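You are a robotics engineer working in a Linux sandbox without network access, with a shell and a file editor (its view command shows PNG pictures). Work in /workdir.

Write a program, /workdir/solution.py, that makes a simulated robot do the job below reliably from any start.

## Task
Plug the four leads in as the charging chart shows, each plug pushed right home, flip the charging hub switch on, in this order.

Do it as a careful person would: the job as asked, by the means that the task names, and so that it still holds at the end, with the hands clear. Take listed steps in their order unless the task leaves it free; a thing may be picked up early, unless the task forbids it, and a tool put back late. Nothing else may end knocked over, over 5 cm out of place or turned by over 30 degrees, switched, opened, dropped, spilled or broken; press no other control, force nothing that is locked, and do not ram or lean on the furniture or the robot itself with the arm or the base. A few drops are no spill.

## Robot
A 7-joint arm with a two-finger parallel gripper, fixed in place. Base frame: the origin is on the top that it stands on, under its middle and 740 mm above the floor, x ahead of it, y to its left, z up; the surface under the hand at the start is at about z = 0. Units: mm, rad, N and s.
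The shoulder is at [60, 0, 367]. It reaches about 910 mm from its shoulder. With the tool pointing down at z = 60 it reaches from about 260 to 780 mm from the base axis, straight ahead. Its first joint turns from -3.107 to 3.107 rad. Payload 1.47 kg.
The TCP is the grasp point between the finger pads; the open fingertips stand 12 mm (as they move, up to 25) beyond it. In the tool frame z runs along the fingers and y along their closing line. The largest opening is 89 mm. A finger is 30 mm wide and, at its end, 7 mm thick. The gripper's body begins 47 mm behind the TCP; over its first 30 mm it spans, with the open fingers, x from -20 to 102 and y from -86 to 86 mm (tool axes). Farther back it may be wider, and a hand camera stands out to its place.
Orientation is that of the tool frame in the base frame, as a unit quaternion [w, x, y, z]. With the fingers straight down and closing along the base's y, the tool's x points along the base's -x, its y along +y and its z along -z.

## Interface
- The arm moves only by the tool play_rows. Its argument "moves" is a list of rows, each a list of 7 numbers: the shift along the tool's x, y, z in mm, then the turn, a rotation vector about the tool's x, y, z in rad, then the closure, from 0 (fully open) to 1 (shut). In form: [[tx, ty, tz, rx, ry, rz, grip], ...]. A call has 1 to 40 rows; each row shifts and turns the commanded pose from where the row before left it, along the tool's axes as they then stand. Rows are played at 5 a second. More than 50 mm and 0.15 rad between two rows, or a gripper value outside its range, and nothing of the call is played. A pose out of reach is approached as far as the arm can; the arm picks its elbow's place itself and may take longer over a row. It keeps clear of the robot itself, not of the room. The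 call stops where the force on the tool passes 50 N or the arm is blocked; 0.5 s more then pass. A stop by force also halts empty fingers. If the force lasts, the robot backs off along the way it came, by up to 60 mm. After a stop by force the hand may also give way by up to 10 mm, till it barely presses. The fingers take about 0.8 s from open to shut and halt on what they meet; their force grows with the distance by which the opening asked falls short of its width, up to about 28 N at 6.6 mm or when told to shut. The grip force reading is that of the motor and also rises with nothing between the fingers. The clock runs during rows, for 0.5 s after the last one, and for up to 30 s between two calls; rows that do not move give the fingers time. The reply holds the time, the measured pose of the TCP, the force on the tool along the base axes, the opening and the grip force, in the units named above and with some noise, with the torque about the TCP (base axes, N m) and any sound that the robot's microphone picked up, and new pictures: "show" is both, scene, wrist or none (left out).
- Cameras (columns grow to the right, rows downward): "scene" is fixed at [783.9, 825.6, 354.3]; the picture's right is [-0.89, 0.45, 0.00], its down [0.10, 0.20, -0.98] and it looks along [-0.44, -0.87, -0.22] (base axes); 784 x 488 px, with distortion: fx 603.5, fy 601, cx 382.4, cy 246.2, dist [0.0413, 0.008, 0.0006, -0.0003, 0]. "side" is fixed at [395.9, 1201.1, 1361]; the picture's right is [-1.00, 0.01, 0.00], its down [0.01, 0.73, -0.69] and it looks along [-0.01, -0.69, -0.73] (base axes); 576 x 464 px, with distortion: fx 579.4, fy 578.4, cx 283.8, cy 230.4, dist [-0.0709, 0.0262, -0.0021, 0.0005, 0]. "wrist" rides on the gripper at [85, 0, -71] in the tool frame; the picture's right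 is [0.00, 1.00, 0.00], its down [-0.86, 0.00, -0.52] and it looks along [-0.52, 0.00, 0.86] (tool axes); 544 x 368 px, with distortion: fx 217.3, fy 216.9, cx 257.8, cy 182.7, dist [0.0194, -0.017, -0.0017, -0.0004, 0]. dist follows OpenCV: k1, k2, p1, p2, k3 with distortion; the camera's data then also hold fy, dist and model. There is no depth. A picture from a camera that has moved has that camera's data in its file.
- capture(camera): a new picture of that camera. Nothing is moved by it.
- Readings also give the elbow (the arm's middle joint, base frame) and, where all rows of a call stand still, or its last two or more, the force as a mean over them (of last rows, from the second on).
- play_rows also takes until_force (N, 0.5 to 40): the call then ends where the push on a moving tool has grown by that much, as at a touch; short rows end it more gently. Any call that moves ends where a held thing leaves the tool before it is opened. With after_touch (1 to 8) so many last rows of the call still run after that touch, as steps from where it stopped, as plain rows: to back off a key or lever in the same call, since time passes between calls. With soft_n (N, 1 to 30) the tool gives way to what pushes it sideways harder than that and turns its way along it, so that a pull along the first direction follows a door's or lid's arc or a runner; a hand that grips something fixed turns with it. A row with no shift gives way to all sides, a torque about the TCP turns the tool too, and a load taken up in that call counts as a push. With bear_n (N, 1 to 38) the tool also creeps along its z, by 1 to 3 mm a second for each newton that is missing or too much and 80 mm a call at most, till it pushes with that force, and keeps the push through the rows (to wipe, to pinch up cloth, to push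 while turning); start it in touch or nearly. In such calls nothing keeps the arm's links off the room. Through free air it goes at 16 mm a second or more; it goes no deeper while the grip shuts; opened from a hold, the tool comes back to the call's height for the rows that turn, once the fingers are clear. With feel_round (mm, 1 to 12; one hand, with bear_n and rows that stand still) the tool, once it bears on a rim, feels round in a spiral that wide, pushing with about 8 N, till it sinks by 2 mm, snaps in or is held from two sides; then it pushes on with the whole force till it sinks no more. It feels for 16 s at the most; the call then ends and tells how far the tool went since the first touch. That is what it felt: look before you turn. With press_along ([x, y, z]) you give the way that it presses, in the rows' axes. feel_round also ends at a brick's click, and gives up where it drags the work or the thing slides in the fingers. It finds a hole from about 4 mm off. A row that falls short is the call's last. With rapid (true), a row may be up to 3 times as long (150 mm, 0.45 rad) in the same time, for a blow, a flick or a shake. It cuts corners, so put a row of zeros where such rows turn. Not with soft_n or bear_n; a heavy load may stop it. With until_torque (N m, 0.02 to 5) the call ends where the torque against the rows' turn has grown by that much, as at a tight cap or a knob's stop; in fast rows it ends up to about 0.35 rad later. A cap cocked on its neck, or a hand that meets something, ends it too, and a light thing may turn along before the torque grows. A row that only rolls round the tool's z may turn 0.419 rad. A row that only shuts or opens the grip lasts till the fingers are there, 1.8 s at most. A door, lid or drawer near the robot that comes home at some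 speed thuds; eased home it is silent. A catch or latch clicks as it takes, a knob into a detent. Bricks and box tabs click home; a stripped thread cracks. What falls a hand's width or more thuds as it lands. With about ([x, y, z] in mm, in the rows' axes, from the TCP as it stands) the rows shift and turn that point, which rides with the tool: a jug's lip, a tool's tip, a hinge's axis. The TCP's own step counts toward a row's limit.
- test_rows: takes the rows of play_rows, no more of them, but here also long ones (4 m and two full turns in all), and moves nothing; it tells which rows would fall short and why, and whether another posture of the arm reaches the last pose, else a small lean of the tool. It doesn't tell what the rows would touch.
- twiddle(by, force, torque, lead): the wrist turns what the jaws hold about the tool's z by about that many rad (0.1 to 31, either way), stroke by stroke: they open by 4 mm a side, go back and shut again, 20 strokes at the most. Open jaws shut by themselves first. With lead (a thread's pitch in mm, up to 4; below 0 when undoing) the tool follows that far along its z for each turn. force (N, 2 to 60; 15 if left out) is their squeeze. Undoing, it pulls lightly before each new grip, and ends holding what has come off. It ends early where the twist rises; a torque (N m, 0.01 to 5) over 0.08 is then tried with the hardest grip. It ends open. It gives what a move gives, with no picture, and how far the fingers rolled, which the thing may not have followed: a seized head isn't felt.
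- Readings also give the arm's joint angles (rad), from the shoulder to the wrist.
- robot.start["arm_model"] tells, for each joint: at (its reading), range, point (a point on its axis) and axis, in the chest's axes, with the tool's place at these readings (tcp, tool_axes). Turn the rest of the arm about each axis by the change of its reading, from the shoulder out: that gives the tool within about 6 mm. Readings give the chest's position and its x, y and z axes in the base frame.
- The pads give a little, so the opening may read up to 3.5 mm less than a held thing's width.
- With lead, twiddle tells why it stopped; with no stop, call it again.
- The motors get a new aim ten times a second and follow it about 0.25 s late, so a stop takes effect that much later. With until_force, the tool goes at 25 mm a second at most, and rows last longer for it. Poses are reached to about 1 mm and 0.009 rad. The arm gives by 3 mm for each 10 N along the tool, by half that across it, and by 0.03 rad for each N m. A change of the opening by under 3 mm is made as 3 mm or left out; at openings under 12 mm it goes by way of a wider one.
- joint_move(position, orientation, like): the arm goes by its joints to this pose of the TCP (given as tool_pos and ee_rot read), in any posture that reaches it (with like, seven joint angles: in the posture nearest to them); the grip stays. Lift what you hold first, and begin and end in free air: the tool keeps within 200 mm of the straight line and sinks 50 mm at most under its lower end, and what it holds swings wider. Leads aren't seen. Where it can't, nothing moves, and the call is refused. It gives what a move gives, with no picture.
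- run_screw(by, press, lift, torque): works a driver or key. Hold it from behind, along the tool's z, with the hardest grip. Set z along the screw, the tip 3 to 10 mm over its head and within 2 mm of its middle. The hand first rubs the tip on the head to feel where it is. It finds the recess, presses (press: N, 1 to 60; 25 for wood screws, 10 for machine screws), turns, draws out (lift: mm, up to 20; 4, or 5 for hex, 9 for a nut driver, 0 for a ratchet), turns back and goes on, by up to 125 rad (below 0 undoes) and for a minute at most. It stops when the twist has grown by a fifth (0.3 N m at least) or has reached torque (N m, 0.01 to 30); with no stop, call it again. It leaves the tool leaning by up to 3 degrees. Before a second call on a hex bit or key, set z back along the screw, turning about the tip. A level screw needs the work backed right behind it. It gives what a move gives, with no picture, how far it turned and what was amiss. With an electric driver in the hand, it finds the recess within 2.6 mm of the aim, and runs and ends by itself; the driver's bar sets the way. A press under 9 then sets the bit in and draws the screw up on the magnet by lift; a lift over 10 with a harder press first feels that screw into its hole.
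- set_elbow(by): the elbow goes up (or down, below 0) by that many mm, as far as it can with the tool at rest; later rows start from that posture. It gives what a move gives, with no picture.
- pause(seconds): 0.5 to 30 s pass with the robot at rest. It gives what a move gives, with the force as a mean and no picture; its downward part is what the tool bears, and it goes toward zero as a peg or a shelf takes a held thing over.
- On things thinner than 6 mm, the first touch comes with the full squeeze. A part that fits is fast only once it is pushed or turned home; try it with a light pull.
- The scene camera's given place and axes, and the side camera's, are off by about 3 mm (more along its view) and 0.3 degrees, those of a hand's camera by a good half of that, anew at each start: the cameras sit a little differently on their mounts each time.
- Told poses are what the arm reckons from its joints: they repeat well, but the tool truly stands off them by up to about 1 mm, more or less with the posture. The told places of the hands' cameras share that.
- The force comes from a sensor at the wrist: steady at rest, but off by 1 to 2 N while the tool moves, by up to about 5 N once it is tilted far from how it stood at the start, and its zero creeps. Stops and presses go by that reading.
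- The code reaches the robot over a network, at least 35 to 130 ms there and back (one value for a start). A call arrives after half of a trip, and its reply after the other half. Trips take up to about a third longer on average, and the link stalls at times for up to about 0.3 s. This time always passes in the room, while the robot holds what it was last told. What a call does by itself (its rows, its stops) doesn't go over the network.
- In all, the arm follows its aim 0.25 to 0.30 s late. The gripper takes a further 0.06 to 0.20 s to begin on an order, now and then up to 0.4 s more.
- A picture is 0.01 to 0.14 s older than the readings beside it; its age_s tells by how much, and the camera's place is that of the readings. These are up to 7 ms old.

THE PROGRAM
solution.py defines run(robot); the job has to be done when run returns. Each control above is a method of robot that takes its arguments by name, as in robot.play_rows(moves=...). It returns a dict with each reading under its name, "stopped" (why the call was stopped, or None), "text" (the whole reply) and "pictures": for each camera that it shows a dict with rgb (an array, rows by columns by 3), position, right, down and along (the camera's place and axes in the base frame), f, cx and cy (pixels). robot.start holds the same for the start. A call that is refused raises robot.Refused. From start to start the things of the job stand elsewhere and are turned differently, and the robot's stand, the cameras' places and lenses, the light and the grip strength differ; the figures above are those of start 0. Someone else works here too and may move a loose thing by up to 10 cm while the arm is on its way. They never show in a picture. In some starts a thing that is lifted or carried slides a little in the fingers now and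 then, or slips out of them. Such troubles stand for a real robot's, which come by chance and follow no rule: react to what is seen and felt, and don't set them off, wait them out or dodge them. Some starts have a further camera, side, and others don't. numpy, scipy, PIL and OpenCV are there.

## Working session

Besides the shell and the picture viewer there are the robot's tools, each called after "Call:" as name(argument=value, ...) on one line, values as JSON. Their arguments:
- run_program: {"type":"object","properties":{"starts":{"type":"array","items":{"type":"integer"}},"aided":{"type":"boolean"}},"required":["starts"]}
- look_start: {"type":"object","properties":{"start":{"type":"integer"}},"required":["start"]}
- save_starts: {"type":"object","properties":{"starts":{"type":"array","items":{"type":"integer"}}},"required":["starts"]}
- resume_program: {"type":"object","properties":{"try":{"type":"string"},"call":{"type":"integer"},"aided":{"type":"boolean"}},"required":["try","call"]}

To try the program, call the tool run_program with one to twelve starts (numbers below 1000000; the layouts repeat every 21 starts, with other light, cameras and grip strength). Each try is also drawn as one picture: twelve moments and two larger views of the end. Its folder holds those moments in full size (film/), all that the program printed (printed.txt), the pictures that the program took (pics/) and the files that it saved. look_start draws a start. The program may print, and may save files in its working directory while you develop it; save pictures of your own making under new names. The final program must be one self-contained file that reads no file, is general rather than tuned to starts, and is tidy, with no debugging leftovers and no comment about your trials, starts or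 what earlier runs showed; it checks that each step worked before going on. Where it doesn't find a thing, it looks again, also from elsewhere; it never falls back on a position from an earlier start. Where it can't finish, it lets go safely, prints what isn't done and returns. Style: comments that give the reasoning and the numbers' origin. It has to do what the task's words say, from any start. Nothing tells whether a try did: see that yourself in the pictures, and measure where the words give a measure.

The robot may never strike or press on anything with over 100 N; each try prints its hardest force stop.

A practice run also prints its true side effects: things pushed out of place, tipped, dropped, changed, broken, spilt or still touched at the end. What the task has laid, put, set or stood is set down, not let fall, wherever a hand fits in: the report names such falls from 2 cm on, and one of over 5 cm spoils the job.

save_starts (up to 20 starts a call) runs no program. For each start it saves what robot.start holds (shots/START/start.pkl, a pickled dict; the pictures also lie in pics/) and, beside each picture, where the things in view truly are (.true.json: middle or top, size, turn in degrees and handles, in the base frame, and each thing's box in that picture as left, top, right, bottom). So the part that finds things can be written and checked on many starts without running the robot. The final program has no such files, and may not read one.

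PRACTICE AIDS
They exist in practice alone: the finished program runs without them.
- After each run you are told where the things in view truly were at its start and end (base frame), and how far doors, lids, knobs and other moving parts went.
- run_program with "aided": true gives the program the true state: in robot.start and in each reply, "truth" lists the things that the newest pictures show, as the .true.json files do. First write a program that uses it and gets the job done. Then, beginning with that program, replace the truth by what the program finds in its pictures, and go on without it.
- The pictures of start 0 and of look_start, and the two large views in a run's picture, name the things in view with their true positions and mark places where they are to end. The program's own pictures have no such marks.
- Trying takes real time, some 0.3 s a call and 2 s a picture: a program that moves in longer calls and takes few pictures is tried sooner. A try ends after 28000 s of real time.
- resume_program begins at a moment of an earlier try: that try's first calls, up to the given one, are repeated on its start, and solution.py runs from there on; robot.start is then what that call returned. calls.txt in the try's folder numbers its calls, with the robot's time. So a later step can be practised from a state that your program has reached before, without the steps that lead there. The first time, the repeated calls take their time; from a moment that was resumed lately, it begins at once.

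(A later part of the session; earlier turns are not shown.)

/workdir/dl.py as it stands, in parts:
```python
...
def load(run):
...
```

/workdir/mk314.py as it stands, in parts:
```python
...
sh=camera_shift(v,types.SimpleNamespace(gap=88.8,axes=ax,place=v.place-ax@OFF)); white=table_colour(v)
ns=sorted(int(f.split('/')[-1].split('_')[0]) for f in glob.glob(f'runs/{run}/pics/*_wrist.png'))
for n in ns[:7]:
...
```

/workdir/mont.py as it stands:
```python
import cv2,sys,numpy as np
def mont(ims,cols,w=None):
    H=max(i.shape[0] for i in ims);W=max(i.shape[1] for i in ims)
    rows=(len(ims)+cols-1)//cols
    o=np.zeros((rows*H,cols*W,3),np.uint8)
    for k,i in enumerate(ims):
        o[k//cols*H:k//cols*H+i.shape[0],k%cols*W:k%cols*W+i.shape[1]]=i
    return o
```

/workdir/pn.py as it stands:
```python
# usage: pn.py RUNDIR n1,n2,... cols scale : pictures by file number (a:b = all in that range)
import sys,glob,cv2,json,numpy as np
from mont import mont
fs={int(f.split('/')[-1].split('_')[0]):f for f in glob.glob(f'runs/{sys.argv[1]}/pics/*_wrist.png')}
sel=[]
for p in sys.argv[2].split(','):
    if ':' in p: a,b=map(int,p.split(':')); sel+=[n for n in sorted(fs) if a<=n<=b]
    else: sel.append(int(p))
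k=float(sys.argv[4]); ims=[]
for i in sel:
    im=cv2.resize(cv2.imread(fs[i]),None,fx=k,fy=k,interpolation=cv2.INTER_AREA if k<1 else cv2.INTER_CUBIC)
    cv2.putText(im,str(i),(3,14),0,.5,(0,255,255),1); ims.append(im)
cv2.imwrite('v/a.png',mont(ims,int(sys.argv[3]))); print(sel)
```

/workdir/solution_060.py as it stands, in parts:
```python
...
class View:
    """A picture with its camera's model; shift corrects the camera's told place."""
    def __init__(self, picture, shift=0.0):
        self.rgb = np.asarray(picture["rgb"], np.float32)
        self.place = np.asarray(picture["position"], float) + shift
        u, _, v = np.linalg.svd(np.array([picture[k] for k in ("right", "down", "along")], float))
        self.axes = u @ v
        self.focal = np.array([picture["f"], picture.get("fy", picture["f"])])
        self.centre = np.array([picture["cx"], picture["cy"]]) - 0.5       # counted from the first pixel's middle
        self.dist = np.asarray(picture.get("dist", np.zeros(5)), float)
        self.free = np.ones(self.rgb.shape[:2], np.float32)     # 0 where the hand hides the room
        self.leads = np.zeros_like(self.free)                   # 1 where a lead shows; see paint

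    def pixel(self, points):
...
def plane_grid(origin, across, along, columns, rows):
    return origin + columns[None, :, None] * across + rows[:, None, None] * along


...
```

```bash
cd /workdir; cat src/c_plugs.py src/f_hand.py
```

```text
# ---------------------------------------------------------------- plugs and leads in pictures

BODY = 30.0             # a plug's body is this long; 10 of strain relief follow, then the cable
BEVEL = 1.7             # the body's edges are rounded off by about this
CABLE = 4.0             # the cable's thickness
SHOWN = 0.7             # a plug's colour fills 0.8 of its outline or more, a bend of cable 0.6 at most


class Shape:
    """A kind of plug. Its frame lies in the body's front face, x along the tip, y across the flat."""

    def __init__(self, name, width, height, tip, tip_width, tip_height):
        self.name, self.width, self.height, self.tip = name, width, height, tip
        self.round = width == height
        body = [self.ring(x, width - 2 * less, height - 2 * less, self.round)
                for x, less in ((0, BEVEL), (-BEVEL, 0), (BEVEL - BODY, 0), (-BODY, BEVEL))]
        relief = [self.ring(-BODY, 7, 7, True), self.ring(-BODY - 10, 4.5, 4.5, True)]
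        metal = [self.ring(x, tip_width, tip_height, self.round) for x in (0, tip)]
        self.parts = [np.concatenate(part) for part in (body, relief, metal)]

    @staticmethod
    def ring(x, width, height, rounded):
        if rounded:
            return np.array([[x, width / 2 * np.cos(a), height / 2 * np.sin(a)] for a in np.arange(12) * np.pi / 6])
        return np.array([[x, y * (width / 2 - less), z * (height / 2 - BEVEL + less)]
                         for y in (-1, 1) for z in (-1, 1) for less in (0, BEVEL)])

    def rest(self, roll=0.0, dip=0.0):
        """The height of the body's middle when the plug lies on the table, so tilted."""
        return -((np.concatenate(self.parts) + [BODY / 2, 0, 0]) @ frame(0, roll, dip)[2]).min()


# Sizes as measured in close pictures.
WIDE = Shape("wide", 17.0, 10.0, 9.0, 12.0, 4.5)
NARROW = Shape("narrow", 14.0, 9.0, 6.0, 8.5, 3.0)
ROUND = Shape("round", 11.0, 11.0, 10.0, 5.5, 5.5)


def chroma(rgb, white):
    """Colour as a complex number: its angle is the hue, which shade and blur leave alone."""
    r = rgb / white
    return (r[..., 0] - (r[..., 1] + r[..., 2]) / 2 + 0.866j * (r[..., 1] - r[..., 2])) / (r.mean(-1) + 0.1)


def paint(view, white, colours):
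    """Gives the view one layer for each lead colour: how far each pixel is covered by it."""
    tint = chroma(cv2.GaussianBlur(view.rgb, (0, 0), 0.5), white)
    apart = np.array([np.abs(np.angle(tint / colour)) for colour in colours])
    nearest = apart.argmin(0)
    # Highlights keep about half of a lead's saturation; the table shows less than a tenth.
    view.layers = [(np.clip((np.abs(tint) / abs(colour) - 0.2) / 0.35, 0, 1)
                    * (nearest == k) * (apart[k] < 0.45) * view.free).astype(np.float32)
                   for k, colour in enumerate(colours)]
    view.leads = np.max(view.layers, 0)


def inside(outline, pixels):
    """How many pixels deep each pixel lies inside the convex hull of the outline's points."""
    hull = outline[cv2.convexHull(outline.astype(np.float32), returnPoints=False)[:, 0]]
    edges = np.roll(hull, -1, 0) - hull
    normals = np.c_[-edges[:, 1], edges[:, 0]] / (np.linalg.norm(edges, axis=1)[:, None] + 1e-9)
    return (pixels @ normals.T - (hull * normals).sum(1)).min(1)


class Plug:
    """A plug's pose, how badly its outline matched the pictures (misfit) and how much of it has its colour (shown)."""

    def __init__(self, colour, shape, middle, yaw, roll=0.0, dip=0.0):
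        self.colour, self.shape, self.middle = colour, shape, np.asarray(middle, float)
        self.yaw, self.roll, self.dip, self.axes = yaw, roll, dip, frame(yaw, roll, dip)
        self.place = self.middle + BODY / 2 * self.axes[:, 0]
        self.width = np.ptp(shape.parts[0] @ frame(0, roll)[1])     # as it lies
        self.misfit, self.shown = np.inf, 0.0

    def at(self, x):
        return self.place + x * self.axes[:, 0]

    def moved(self, by):
        return Plug(self.colour, self.shape, self.middle + by, self.yaw, self.roll, self.dip)

    def resting(self, table, dip):
        """The plug at the same spot with that dip, just touching the table."""
        middle = np.r_[self.middle[:2], table + self.shape.rest(self.roll, dip)]
        return Plug(self.colour, self.shape, middle, self.yaw, self.roll, dip)

    def depth(self, view, pixels, part):
        return inside(view.pixel(self.shape.parts[part] @ self.axes.T + self.place), pixels)

    def beside(self, view, points):
        """Which points of a grid show clear of the plug."""
        pixels = view.pixel(points).reshape(-1, 2)
        return np.maximum(self.depth(view, pixels, 0), self.depth(view, pixels, 1)).reshape(points.shape[:2]) < -1.5

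    def cover(self, view, pixels, blur):
        """How far the plug's coloured parts would cover these pixels."""
        depth = np.maximum(self.depth(view, pixels, 0), self.depth(view, pixels, 1))
        if (view.place - self.place) @ self.axes[:, 0] > 0:     # seen from ahead, the metal tip hides some
            depth = np.minimum(depth, -self.depth(view, pixels, 2))
        return 0.5 + 0.5 * np.tanh((depth + 0.1) / blur)

    def window(self, view, margin):
        """The pixels round the plug, and what they show: its colour's cover and a weight."""
        scale = view.focal[0] / np.linalg.norm(self.middle - view.place)
        outline = view.pixel(np.concatenate(self.shape.parts[:2]) @ self.axes.T + self.place)
        low = np.maximum(outline.min(0) - margin * scale, 0).astype(int)
        high = np.minimum(outline.max(0) + margin * scale, np.array(view.free.shape[::-1]) - 1).astype(int)
        pixels = np.stack(np.meshgrid(np.arange(low[0], high[0] + 1), np.arange(low[1], high[1] + 1)), -1).reshape(-1, 2)
        cable = view.pixel(Shape.ring(0, 12, 12, True)[:, None] @ self.axes.T + [self.at(-BODY - 9), self.at(-BODY - 30)])
        pixels = pixels[(inside(outline, pixels) > -margin * scale) & (inside(cable.reshape(-1, 2), pixels) < 0)]
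        column, row = pixels.T
        own = view.layers[self.colour][row, column]
        others = ndimage.grey_dilation(view.leads - view.layers[self.colour], 3)[row, column]
        return pixels.astype(float), own, view.free[row, column] * (1 - others) / scale

    def fitted(self, views, free=(0, 1, 3)):
        """The pose that best explains the outline; of x, y, z, yaw, roll and dip only the free ones change."""
        free, first = list(free), np.r_[self.middle, self.yaw, self.roll, self.dip]
        scale = np.array([1, 1, 1, 0.05, 0.15, 0.05])[free]

        def posed(steps):
            v = first.copy()
            v[free] += steps * scale
            return Plug(self.colour, self.shape, v[:3], *v[3:])

        def misses(steps, windows, blur):
            plug = posed(steps)
            parts = [(plug.cover(view, pixels, blur) - own) * weight
                     for view, (pixels, own, weight) in zip(views, windows)]
            return np.concatenate(parts + [0.02 * steps])       # a weak pull toward the first guess

        steps = np.zeros(len(free))
        for margin, blur in ((7, 1.8), (4, 0.8)):
            windows = [posed(steps).window(view, margin) for view in views]
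            steps = least_squares(misses, steps, args=(windows, blur), max_nfev=12, ftol=1e-3).x
        plug = posed(steps)
        wrong = area = coloured = 0.0
        for view in views:
            pixels, own, weight = plug.window(view, 3)
            cover = plug.cover(view, pixels, 0.8)
            wrong += ((cover - own) ** 2) @ weight ** 2
            area += cover @ weight ** 2
            coloured += (cover * own) @ weight ** 2
        whole = len(views) * BODY * plug.width
        plug.shown = coloured / max(area, 0.3 * whole)
        plug.misfit = (wrong + 0.3 * max(0.0, 0.9 * whole - area)) / whole    # what is hidden counts a little
        plug.misfit += 0.05 * abs(np.sin(plug.roll))                          # plugs seldom lie on edge
        return plug


def spot_plugs(view, colour, shape, table, usable, count=3):
    """Rough poses of plugs of one colour and shape that lie on the table, by a template on its plane."""
    cell = 1.5
    steps = np.arange(-400, 400, cell)
    centre = view.on_plane(view.centre, table * UP, UP)
    grid = level_grid(np.r_[(centre[:2] + view.place[:2]) / 2, table + shape.height / 2], 0, steps, steps)
    own = view.sample(view.layers[colour], grid) * usable(grid)
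    rows, columns = np.nonzero(ndimage.uniform_filter(own, 6) > 0.55)
    if not len(rows):
        return []
    crop = np.s_[max(rows.min() - 25, 0):rows.max() + 25, max(columns.min() - 25, 0):columns.max() + 25]
    own, grid = own[crop], grid[crop]
    x, y = np.meshgrid(*[np.arange(-22, 23) * cell] * 2)
    yaws = np.arange(36) * np.pi / 18
    scores = []
    for yaw in yaws:
        along, across = x * np.cos(yaw) + y * np.sin(yaw), np.abs(y * np.cos(yaw) - x * np.sin(yaw))
        body = (np.abs(along) < BODY / 2) & (across < shape.width / 2)
        tail = (along <= -BODY / 2) & (along > -BODY / 2 - 14) & (across < 3)
        rim = (np.abs(along) < BODY / 2 + 7) & (across < shape.width / 2 + 5) & ~body & ~tail
        template = (1.0 * body + 1.0 * tail - 0.8 * rim) / (body | tail).sum()
        scores.append(cv2.filter2D(own, -1, template.astype(np.float32)))
    best, turned = np.max(scores, 0), np.argmax(scores, 0)
    peaks = np.argwhere((best == ndimage.maximum_filter(best, 13)) & (best > 0.35))
    peaks = sorted(map(tuple, peaks), key=lambda peak: -best[peak])[:count]
    return [Plug(colour, shape, np.r_[grid[peak][:2], table + shape.rest(roll)], yaws[turned[peak]], roll)
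            for peak in peaks for roll in ((0.0,) if shape.round else (0.0, np.pi / 2))]


# A point of a cable, its way toward the plug, the run of cable from the plug's middle, and a picture that shows it.
Spot = collections.namedtuple("Spot", "point yaw run view")


def follow_cable(views, plug, table, length):
    """Spots on the cable behind a plug: the smoothest line that keeps to its colour, out of many grown side by side."""
    bends = np.linspace(-0.72, 0.72, 19)
    points, yaws = np.r_[plug.at(-BODY - 8)[:2], table + CABLE / 2][None], np.array([plug.yaw])
    scores, lines, best, found = np.zeros(1), [[]], 0.0, []
    for run in range(int(BODY / 2) + 18, length, 10):
        ways = (yaws[:, None] + bends).ravel()
        back = -np.c_[np.cos(ways), np.sin(ways), 0 * ways]
        steps = np.repeat(points, len(bends), 0)[:, None] + back[:, None] * np.array([4.0, 7.0, 10.0])[:, None]
        sight = np.array([view.sample(view.free, steps).min(1) > 0.9 for view in views])
        chosen, each = sight.argmax(0), np.arange(len(ways))    # the first picture that shows the step
        own = np.array([view.sample(view.layers[plug.colour], steps).mean(1) for view in views])[chosen, each]
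        any_lead = np.array([view.sample(view.leads, steps).mean(1) for view in views])[chosen, each]
        # Its own colour gains, bare table loses, and under another lead it may go either way.
        gains = (scores[:, None] - 0.4 * bends ** 2).ravel() + 0.55 * own + 0.45 * any_lead - 0.5
        order = np.argsort(-gains)
        cells = np.c_[steps[order, -1, :2] / 1.5, ways[order] / 0.15].round()
        kept = order[np.sort(np.unique(cells, axis=0, return_index=True)[1])[:150]]
        kept = kept[gains[kept] > best - 1.8]
        if not len(kept):
            break
        lines = [lines[k // len(bends)] + [Spot(steps[k, -1], ways[k], run, views[chosen[k]])] * int(own[k] > 0.6)
                 for k in kept]
        points, yaws, scores = steps[kept, -1], ways[kept], gains[kept]
        if scores[0] > best:
            best, found = scores[0], lines[0]
    return found


def open_stretches(view, plug, table):
    """Spots where a lead's cable lies alone and nearly straight, for when it can't be followed from the plug."""
    steps = np.arange(-240.0, 240.0)
    grid = level_grid(np.r_[plug.middle[:2], table + CABLE / 2], 0, steps, steps)
    leads, spots = grid[view.sample(view.leads, grid) > 0.5], []
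    for point in grid[view.sample(view.layers[plug.colour], grid) > 0.5][::10]:
        near = leads[np.linalg.norm(leads - point, axis=1) < 20]
        middle, to_plug = near.mean(0), plug.middle - point
        spreads, ways = np.linalg.eigh((near - middle).T @ (near - middle) / len(near))
        # 40 of cable spread by 11.5 along it and by 1.2 across.
        if (spreads[2] > 10 ** 2 and spreads[1] < 1.8 ** 2 and np.linalg.norm(to_plug) > 80
                and all(np.linalg.norm(middle - spot.point) > 20 for spot in spots)):
            spots.append(Spot(middle, yaw_of(ways[:, 2] * (ways[:, 2] @ to_plug)), np.linalg.norm(to_plug), view))
    return spots


def patch_at(view, colour, point, half):
    """One lead's cover in a square of the table, in half millimetres."""
    steps = np.arange(-half, half + 0.1, 0.5)
    return view.sample(view.layers[colour], level_grid(point, 0, steps, steps))


def runs_under(view, point, colour, other):
    """Whether, about this point, the other lead cuts this one in two and so lies on top of it."""
    pieces, count = ndimage.label(ndimage.binary_opening(patch_at(view, colour, point, 22) > 0.4))
    near = [ndimage.distance_transform_edt(pieces != k, 0.5) < 1.2 * CABLE
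            for k in range(1, count + 1) if (pieces == k).sum() > 60]
    return ((patch_at(view, other, point, 22) > 0.6) & (np.sum(near, 0) > 1)).sum() > 12


# ---------------------------------------------------------------- grasps

LEAN = 0.15         # keeps the hand's body off the devices that stand on the docks
LESS_LEANS = (0.11, 0.07)   # leave the camera more room beside the robot's foot; the device there stands 40 back
HOLD_AT = 21.0      # the fingers' middle behind the body's front, which leaves 6 between them and the face
CARRY = 55.0        # a carried plug rides this high: over the plugs that are in already
HOVER = 60.0        # from this height the camera sees the whole plug past the fingers


class Grasp:
    """The hand's pose for taking what lies at a point of the table by its sides."""

    def __init__(self, point, yaw, width, spare, table, lean=LEAN, roll=0.0):
        self.point, self.yaw, self.width, self.opening = point, yaw, width, width + 2 * spare
        self.spare, self.table, self.axes = spare, table, tool_frame(yaw, lean, roll)
        tips = np.r_[point[:2], table + FINGER_HALF * abs(np.sin(lean)) + (self.opening / 2 + 7) * abs(np.sin(roll))]
        self.place = tips - finger_reach(width) * self.axes[:, 2]

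    def raised(self, height, back=0.0):
        return self.place + height * UP - back * heading(self.yaw), self.axes

    def is_like(self, other):
        return np.linalg.norm(self.point - other.point) < 30 and abs(wrap(self.yaw - other.yaw)) < 1

    def patch(self, along, across):
        return level_grid(np.r_[self.point[:2], self.table + CABLE / 2], self.yaw, along, across)

    def litter(self, view, plug):
        """The area of lead (mm2) that the fingers would land on or pinch, other than the plug itself."""
        across = np.arange(self.width / 2 + 2, self.opening / 2 + 8.5)
        patch = self.patch(np.arange(-FINGER_HALF - 1, FINGER_HALF + 2), np.r_[-across, across])
        between = self.patch(np.arange(-FINGER_HALF, FINGER_HALF), np.arange(-self.width / 2, self.width / 2))
        others = view.leads - view.layers[plug.colour]
        return ((view.sample(view.leads, patch) * plug.beside(view, patch)).sum() + view.sample(others, between).sum()
                + 0.2 * (1 - view.sample(view.free, patch)).sum())


class Held:
    """A plug's pose in the tool frame."""

    def __init__(self, plug, place, axes):
        self.colour, self.shape = plug.colour, plug.shape
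        self.place = axes.T @ (plug.place - place) * [1, 0, 1]      # the pads centre it and square it up
        way = unit(axes.T @ plug.axes[:, 0] * [1, 0, 1])
        side = np.array([0.0, -np.sign(way[0]), 0.0])
        self.axes = np.c_[way, side, np.cross(way, side)]

    def tool_pose(self, place, axes):
        """Where the tool has to be for the plug to have this pose."""
        tool_axes = axes @ self.axes.T
        return place - tool_axes @ self.place, tool_axes

    def front(self, arm):
        return arm.place + arm.axes @ self.place

    def plug(self, arm):
        way = arm.axes @ self.axes[:, 0]
        return Plug(self.colour, self.shape, self.front(arm) - BODY / 2 * way, yaw_of(way))

    def slide(self, view):
        """By how many pixels the body's front and rear show up or down the picture from where they should."""
        place, axes = view.tool
        parts = [view.pixel((part @ self.axes.T + self.place) @ axes.T + place) for part in self.shape.parts[:2]]
        shown, shifts, moved = view.layers[self.colour] > 0.4, np.arange(-14, 15), []
        half = int(0.7 * self.shape.width)
        for end in (parts[0][:, 1].max(), parts[0][:, 1].min()):
            columns, rows = np.meshgrid(round(parts[0][:, 0].mean()) + np.arange(-half, half + 1),
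                                        round(end) + np.arange(-7, 8))
            pixels = np.c_[columns.ravel(), rows.ravel()]
            model = (np.max([inside(part, pixels) for part in parts], 0) > 0).reshape(rows.shape)
            wrong = [np.abs(shown[rows + k, columns].mean(1) - model.mean(1)).mean() + 0.004 * abs(k) for k in shifts]
            moved.append(shifts[np.argmin(wrong)] if min(wrong) < 0.3 else shifts[-1])
        return np.array(moved)

    def points(self):
        return np.concatenate(self.shape.parts) @ self.axes.T + self.place
```

```bash
cd /workdir; cat > surv.py <<'E'
# usage: surv.py RUNDIR a b cols scale : survey pictures (camera high) drawn as plan views in the station frame
import sys,glob,cv2,json,numpy as np
from mont import mont
import solution_060 as S
run=sys.argv[1];a,b=int(sys.argv[2]),int(sys.argv[3]);cols=int(sys.argv[4]);k=float(sys.argv[5])
zmin=float(sys.argv[6]) if len(sys.argv)>6 else 370
fs={int(f.split('/')[-1].split('_')[0]):f for f in glob.glob(f'runs/{run}/pics/*_wrist.png')}
ims=[];sel=[]
for n in sorted(fs):
    if not a<=n<=b: continue
    j=json.load(open(fs[n][:-3]+'json'))
    if j['position'][2]<zmin: continue
    im=cv2.imread(fs[n]); j['rgb']=im
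    v=S.View(j)
    o=np.array([487,65,2.])
    U=np.array([.7071,.7071,0]);N=np.array([-.7071,.7071,0])
    g=S.plane_grid(o,-U,N,np.arange(-260,360,1/k),np.arange(20,400,1/k))
    at=v.pixel(g).astype(np.float32)
    p=cv2.remap(im,at[...,0],at[...,1],cv2.INTER_CUBIC)
    cv2.putText(p,str(n),(3,14),0,.5,(0,255,255),1); ims.append(p);sel.append(n)
cv2.imwrite('v/a.png',mont(ims,cols)); print(sel)
E
cat runs/060_start335/pics/018_wrist.json; python3 surv.py 060_start335 15 420 3 0.8
```

```text
{"position": [203.3, 63.9, 135.4], "right": [0.6677, 0.6844, -0.2925], "down": [0.6187, -0.2918, 0.7294], "along": [0.4139, -0.6681, -0.6184], "f": 217.3, "cx": 257.8, "cy": 182.7, "fy": 216.9, "dist": [0.0194, -0.017, -0.0017, -0.0004, 0], "model": "radial", "age_s": 0.046}[23, 69, 134, 176, 201, 301, 346, 386, 403, 419]
```

View /workdir/v/a.png

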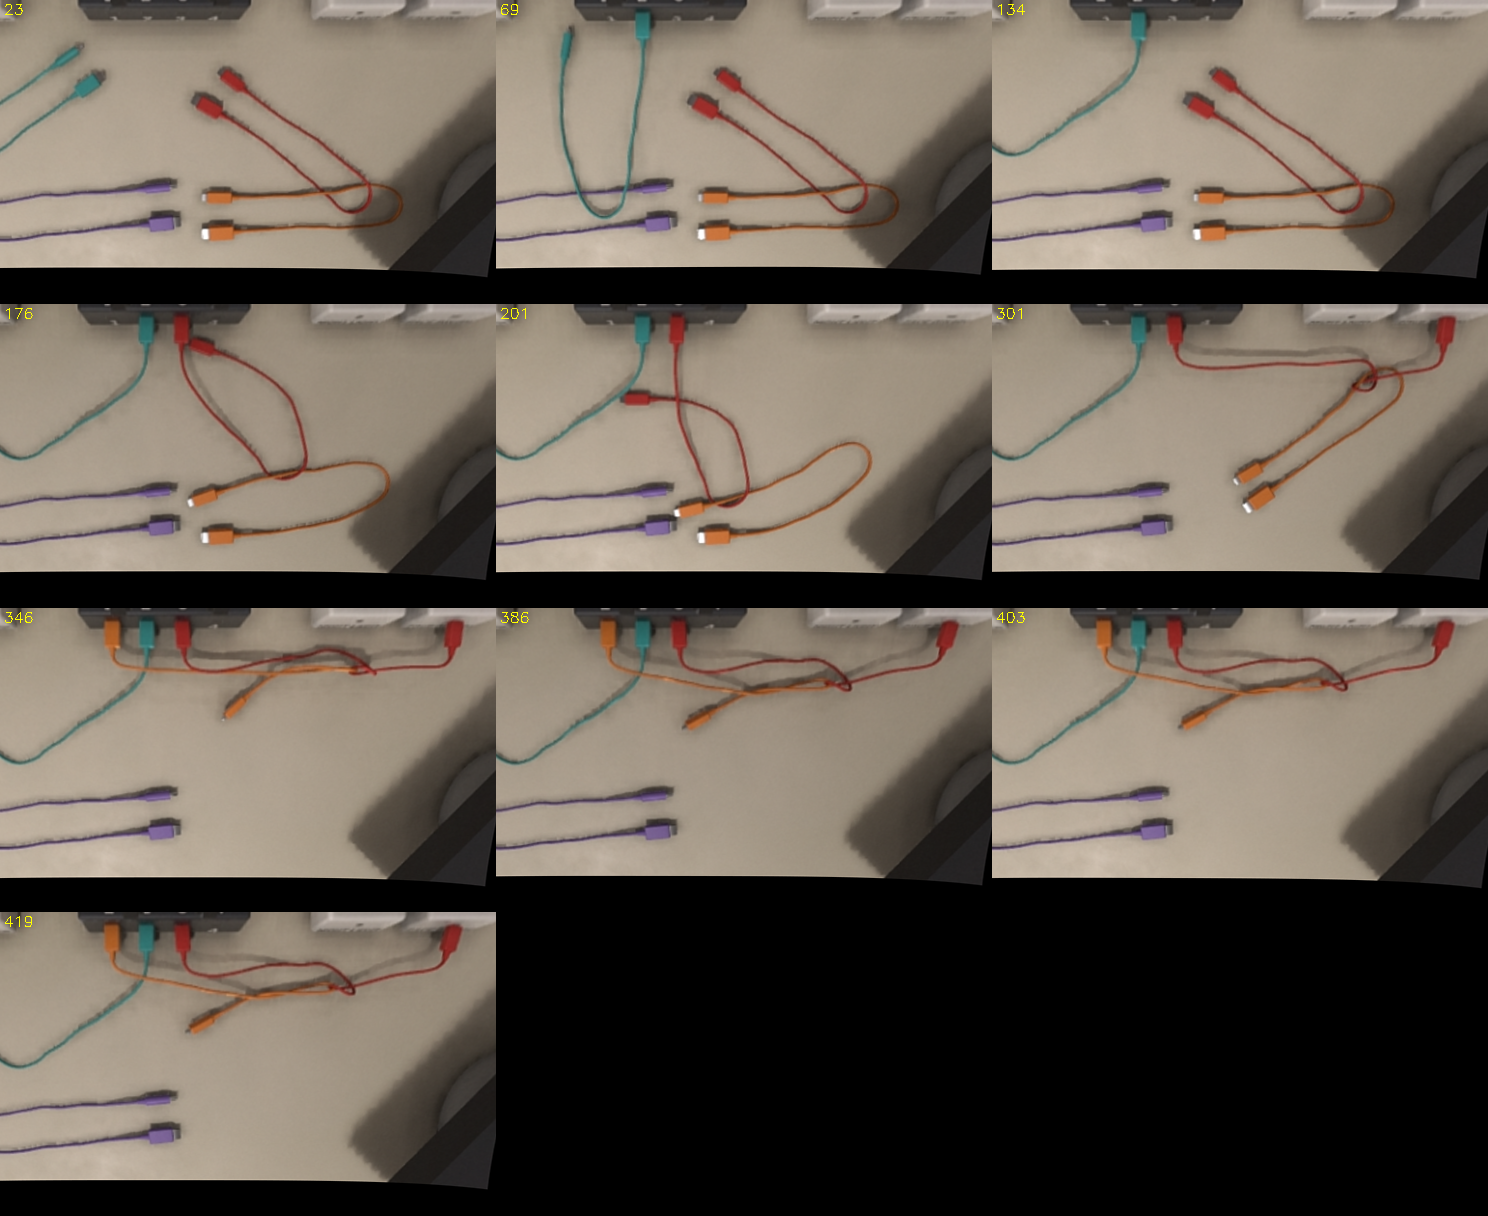

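```bash
cd /workdir; sed -n 160,200p runs/060_start335/calls.txt | tr '\n' ';'; echo; for f in runs/0{30,37,44,46,5[0-6]}*/dev.txt; do grep -H -A6 "lay out" $f | grep "lay out\|lay down\|draw out" | sed 's/runs.//; s/.dev.txt.//' ; done | awk '{ $2="";$3=""; print}' | head -150; python3 pn.py 060_start335 176:215 3 0.9
```

```text
160 178.1 s play_rows;161 178.8 s play_rows;162 181.6 s play_rows;163 182.4 s play_rows;164 183.8 s play_rows;165 185.7 s play_rows;166 185.8 s test_rows;167 190.9 s play_rows;168 192.6 s play_rows;169 193.3 s play_rows;170 194.9 s play_rows;171 195.8 s play_rows;172 196.8 s play_rows;173 198.7 s joint_move;174 198.8 s capture;175 201.5 s joint_move;176 203.6 s joint_move;177 206.1 s joint_move;178 206.2 s capture;179 206.6 s test_rows;180 207.8 s play_rows;181 207.8 s capture;182 208.0 s test_rows;183 208.1 s test_rows;184 209.9 s play_rows;185 210.0 s capture;186 212.6 s joint_move;187 214.4 s joint_move;188 217.6 s joint_move;189 217.7 s capture;190 217.8 s test_rows;191 218.0 s test_rows;192 218.1 s test_rows;193 218.2 s test_rows;194 218.3 s test_rows;195 218.5 s test_rows;196 218.6 s test_rows;197 218.8 s test_rows;198 219.0 s test_rows;199 219.2 s test_rows;200 219.3 s test_rows;
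030_start64   lay out 8.176744 14 21.0
030_start64   lay down [99.0 99.0 0.0] -0.01 0.0 193
030_start64   lay out 7.314083 14 32.0
030_start64   draw out
030_start64   lay down [123.7 123.8 0.0] 1.47 0.0 103
030_start64   lay out 18.62949 4 100.29
030_start64   lay down [76.5 184.8 0.0] 0.84 0.0 93
030_start65   lay out 12.481714 4 58.05
030_start65   draw out
030_start65   lay down [120.1 49.7 0.0] 0.46 0.0 173
030_start65   lay out 15.725441 4 82.79
030_start65   lay down [200.0 -0.0 0.0] -0.22 0.0 73
030_start68   lay out 13.125397 17 4.0
030_start68   lay down [-64.7 26.7 0.0] -0.38 0.0 103
030_start68   lay out 129.01578 4 16.71
030_start68   lay out 60.03 4 16.38
030_start68   lay out 269.33 17 6.0
030_start68   lay out 180.17264 11 36.95
030_start68   lay out 197.9 11 6.01
030_start68   lay out 209.98 11 6.0
030_start68   lay out 10.591247 14 36.99
030_start68   lay down [70.0 0.1 0.0] -0.06 0.0 103
030_start68   lay out 46.95 4 74.46
030_start68   lay out 223.71 11 6.01
030_start68   lay out 186.65 10 6.0
030_start68   lay out 239.8 11 6.0
030_start68   lay out 286.84 17 6.02
030_start68   lay out 285.15 11 7.05
030_start68   lay out 308.66 17 6.0
030_start68   lay out 20.38 4 107.61
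030_start68   lay down [-59.4 143.2 0.0] 1.23 0.0 93
030_start68   lay out 56.95 4 88.18
030_start68   draw out
030_start68   lay down [36.4 -87.7 0.0] -0.63 0.0 173
030_start68   lay out 21.85 4 110.27
030_start68   draw out
030_start68   lay down [-166.3 166.0 0.0] -0.01 0.0 103
030_start69   lay out 4.8 14 22.0
030_start69   lay down [-92.1 91.7 0.0] -1.34 0.0 103
030_start69   lay out 25.034164 4 135.06
030_start69   draw out
030_start69   lay down [-120.2 49.5 0.0] 0.56 0.0 123
030_start69   lay out 12.450087 4 58.03
030_start69   draw out
030_start69   lay down [87.8 -36.2 0.0] -0.7 0.0 143
030_start70   lay out 5.112577 14 4.0
030_start70   lay down [49.6 49.4 0.0] 0.37 0.0 103
030_start70   lay out 8.19 14 21.0
030_start70   lay down [49.6 49.4 0.0] 0.43 0.0 103
030_start70   lay out 2.99 14 12.0
030_start70   lay down [-175.0 0.4 0.0] -2.5 0.0 103
030_start70   lay out 17.75 4 80.7
030_start70   lay down [-120.0 50.0 0.0] -0.06 0.0 173
030_start70   lay out 12.48579 4 58.03
030_start70   draw out
030_start70   lay down [217.3 89.4 0.0] 0.89 0.0 143
030_start70   lay out 3.17 14 16.0
030_start70   lay down [17.1 -41.6 0.0] -0.35 0.0 103
030_start70   lay out 77.441376 4 145.15
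030_start70   draw out
030_start70   lay down [0.4 175.0 0.0] 1.2 0.0 133
030_start70   lay out 36.62413 4 111.16
030_start70   lay down [-260.0 0.6 0.0] 0.11 0.0 183
030_start71   lay out 3.0350287 11 12.0
030_start71   lay down [-235.0 -0.4 0.0] -1.41 0.0 103
030_start71   lay out 14.87 4 87.01
030_start71   lay down [-109.8 109.4 0.0] 0.85 0.0 73
030_start71   lay out 11.03257 17 1.0
030_start71   lay down [70.0 0.1 0.0] 0.05 0.0 103
030_start71   lay out 14.295623 14 37.0
030_start71   draw out
030_start71   lay down [258.5 107.6 0.0] -2.8 0.0 193
030_start71   lay out 15.99 14 37.0
030_start71   draw out
030_start71   lay down [235.0 0.4 0.0] 1.22 0.0 103
030_start76   lay out 8.779137 14 21.0
030_start76   lay down [92.1 91.7 0.0] 0.72 0.0 103
030_start76   lay out 8.0 11 21.0
030_start76   lay down [0.2 95.0 0.0] -0.88 0.0 103
030_start76   lay out 85.520454 4 188.37
030_start76   lay out 100.27 4 187.88
030_start76   lay down [-330.0 0.7 0.0] -0.58 0.0 253
030_start76   lay out 1.27 11 21.0
030_start76   lay down [0.3 130.0 0.0] -0.69 0.0 103
030_start76   lay out 15.45 4 78.05
030_start76   lay out 156.66 11 4.0
030_start76   draw out
030_start76   lay down [-49.5 120.2 0.0] 1.82 0.0 103
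030_start76   lay out 23.93 4 87.33
030_start76   lay down [-109.4 109.8 0.0] -0.06 0.0 83
030_start76   lay out 96.26 4 63.23
030_start76   lay out 141.64 11 26.0
030_start76   draw out
030_start76   lay down [-175.0 0.4 0.0] 2.8 0.0 103
030_start76   lay out 35.913525 4 143.26
030_start76   lay out 37.0 4 150.06
030_start76   lay out 46.87 4 134.51
030_start76   lay out 43.57 4 142.23
030_start76   draw out
030_start76   lay down [0.3 130.0 0.0] -1.09 0.0 143
030_start76   lay out 7.93 17 36.97
030_start76   draw out
030_start76   lay down [95.0 -0.2 0.0] 0.78 0.0 103
030_start76   lay out 32.12 4 105.29
030_start76   draw out
030_start76   lay down [-120.2 -49.5 0.0] 0.67 0.0 93
030_start76   lay out 33.35 4 103.98
030_start76   draw out
030_start76   lay down [-92.1 -91.7 0.0] 0.28 0.0 93
030_start76   lay out 13.95 4 68.09
030_start76   draw out
030_start76   lay down [92.1 91.7 0.0] 1.17 0.0 153
030_start78   lay out 17.999668 4 58.08
030_start78   lay down [-17.2 -41.6 0.0] -0.48 0.0 123
030_start78   lay out 7.509309 14 32.0
030_start78   draw out
030_start78   lay down [91.8 92.1 0.0] 0.48 0.0 103
030_start78   lay out 15.629772 4 75.18
030_start78   draw out
030_start78   lay down [-64.7 26.7 0.0] -0.85 0.0 163
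030_start78   lay out 22.699734 4 88.88
030_start78   lay down [-330.0 -0.6 0.0] 0.08 0.0 113
030_start79   lay out 15.45 4 78.03
030_start79   lay down [-214.7 216.6 0.0] -1.8 0.0 163
030_start79   lay out 2.1155062 17 21.0
030_start79   lay out 5.257099 17 21.0
030_start79   lay down [70.0 -0.3 0.0] -0.01 0.0 103
030_start79   lay out 22.56622 4 48.61
030_start79   lay out 22.09 4 75.12
030_start79   lay down [240.6 98.5 0.0] 0.01 0.0 93
030_start79   lay out 4.8 14 31.96
030_start79   draw out
030_start79   lay down [66.9 -67.5 0.0] 0.25 0.0 103
030_start80   lay out 14.818834 4 67.97
030_start80   lay down [217.8 88.3 0.0] 1.31 0.0 153
030_start80   lay out 15.45 4 77.68
030_start80   draw out
030_start80   lay down [16.9 -41.7 0.0] -0.31 0.0 163
030_start80   lay out 36.976566 4 147.85
030_start80   lay down [142.4 140.4 0.0] 1.15 0.0 133
030_start80   lay out 38.55166 4 180.57
030_start80   lay down [77.9 184.2 0.0] 1.31 0.0 173
030_start80   lay out 9.88 17 36.98
030_start80   draw out
030_start80   lay down [-67.7 -66.7 0.0] -0.37 0.0 103
030_start80   lay out 6.86 11 4.0
030_start80   lay out 14.81 4 79.54
030_start80   lay down [-239.5 101.2 0.0] -0.38 0.0 73
030_start80   lay out 1.8187299 17 21.0
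030_start80   lay down [70.0 -0.5 0.0] -0.04 0.0 103
[176, 178, 182, 201, 206, 209, 213]
```

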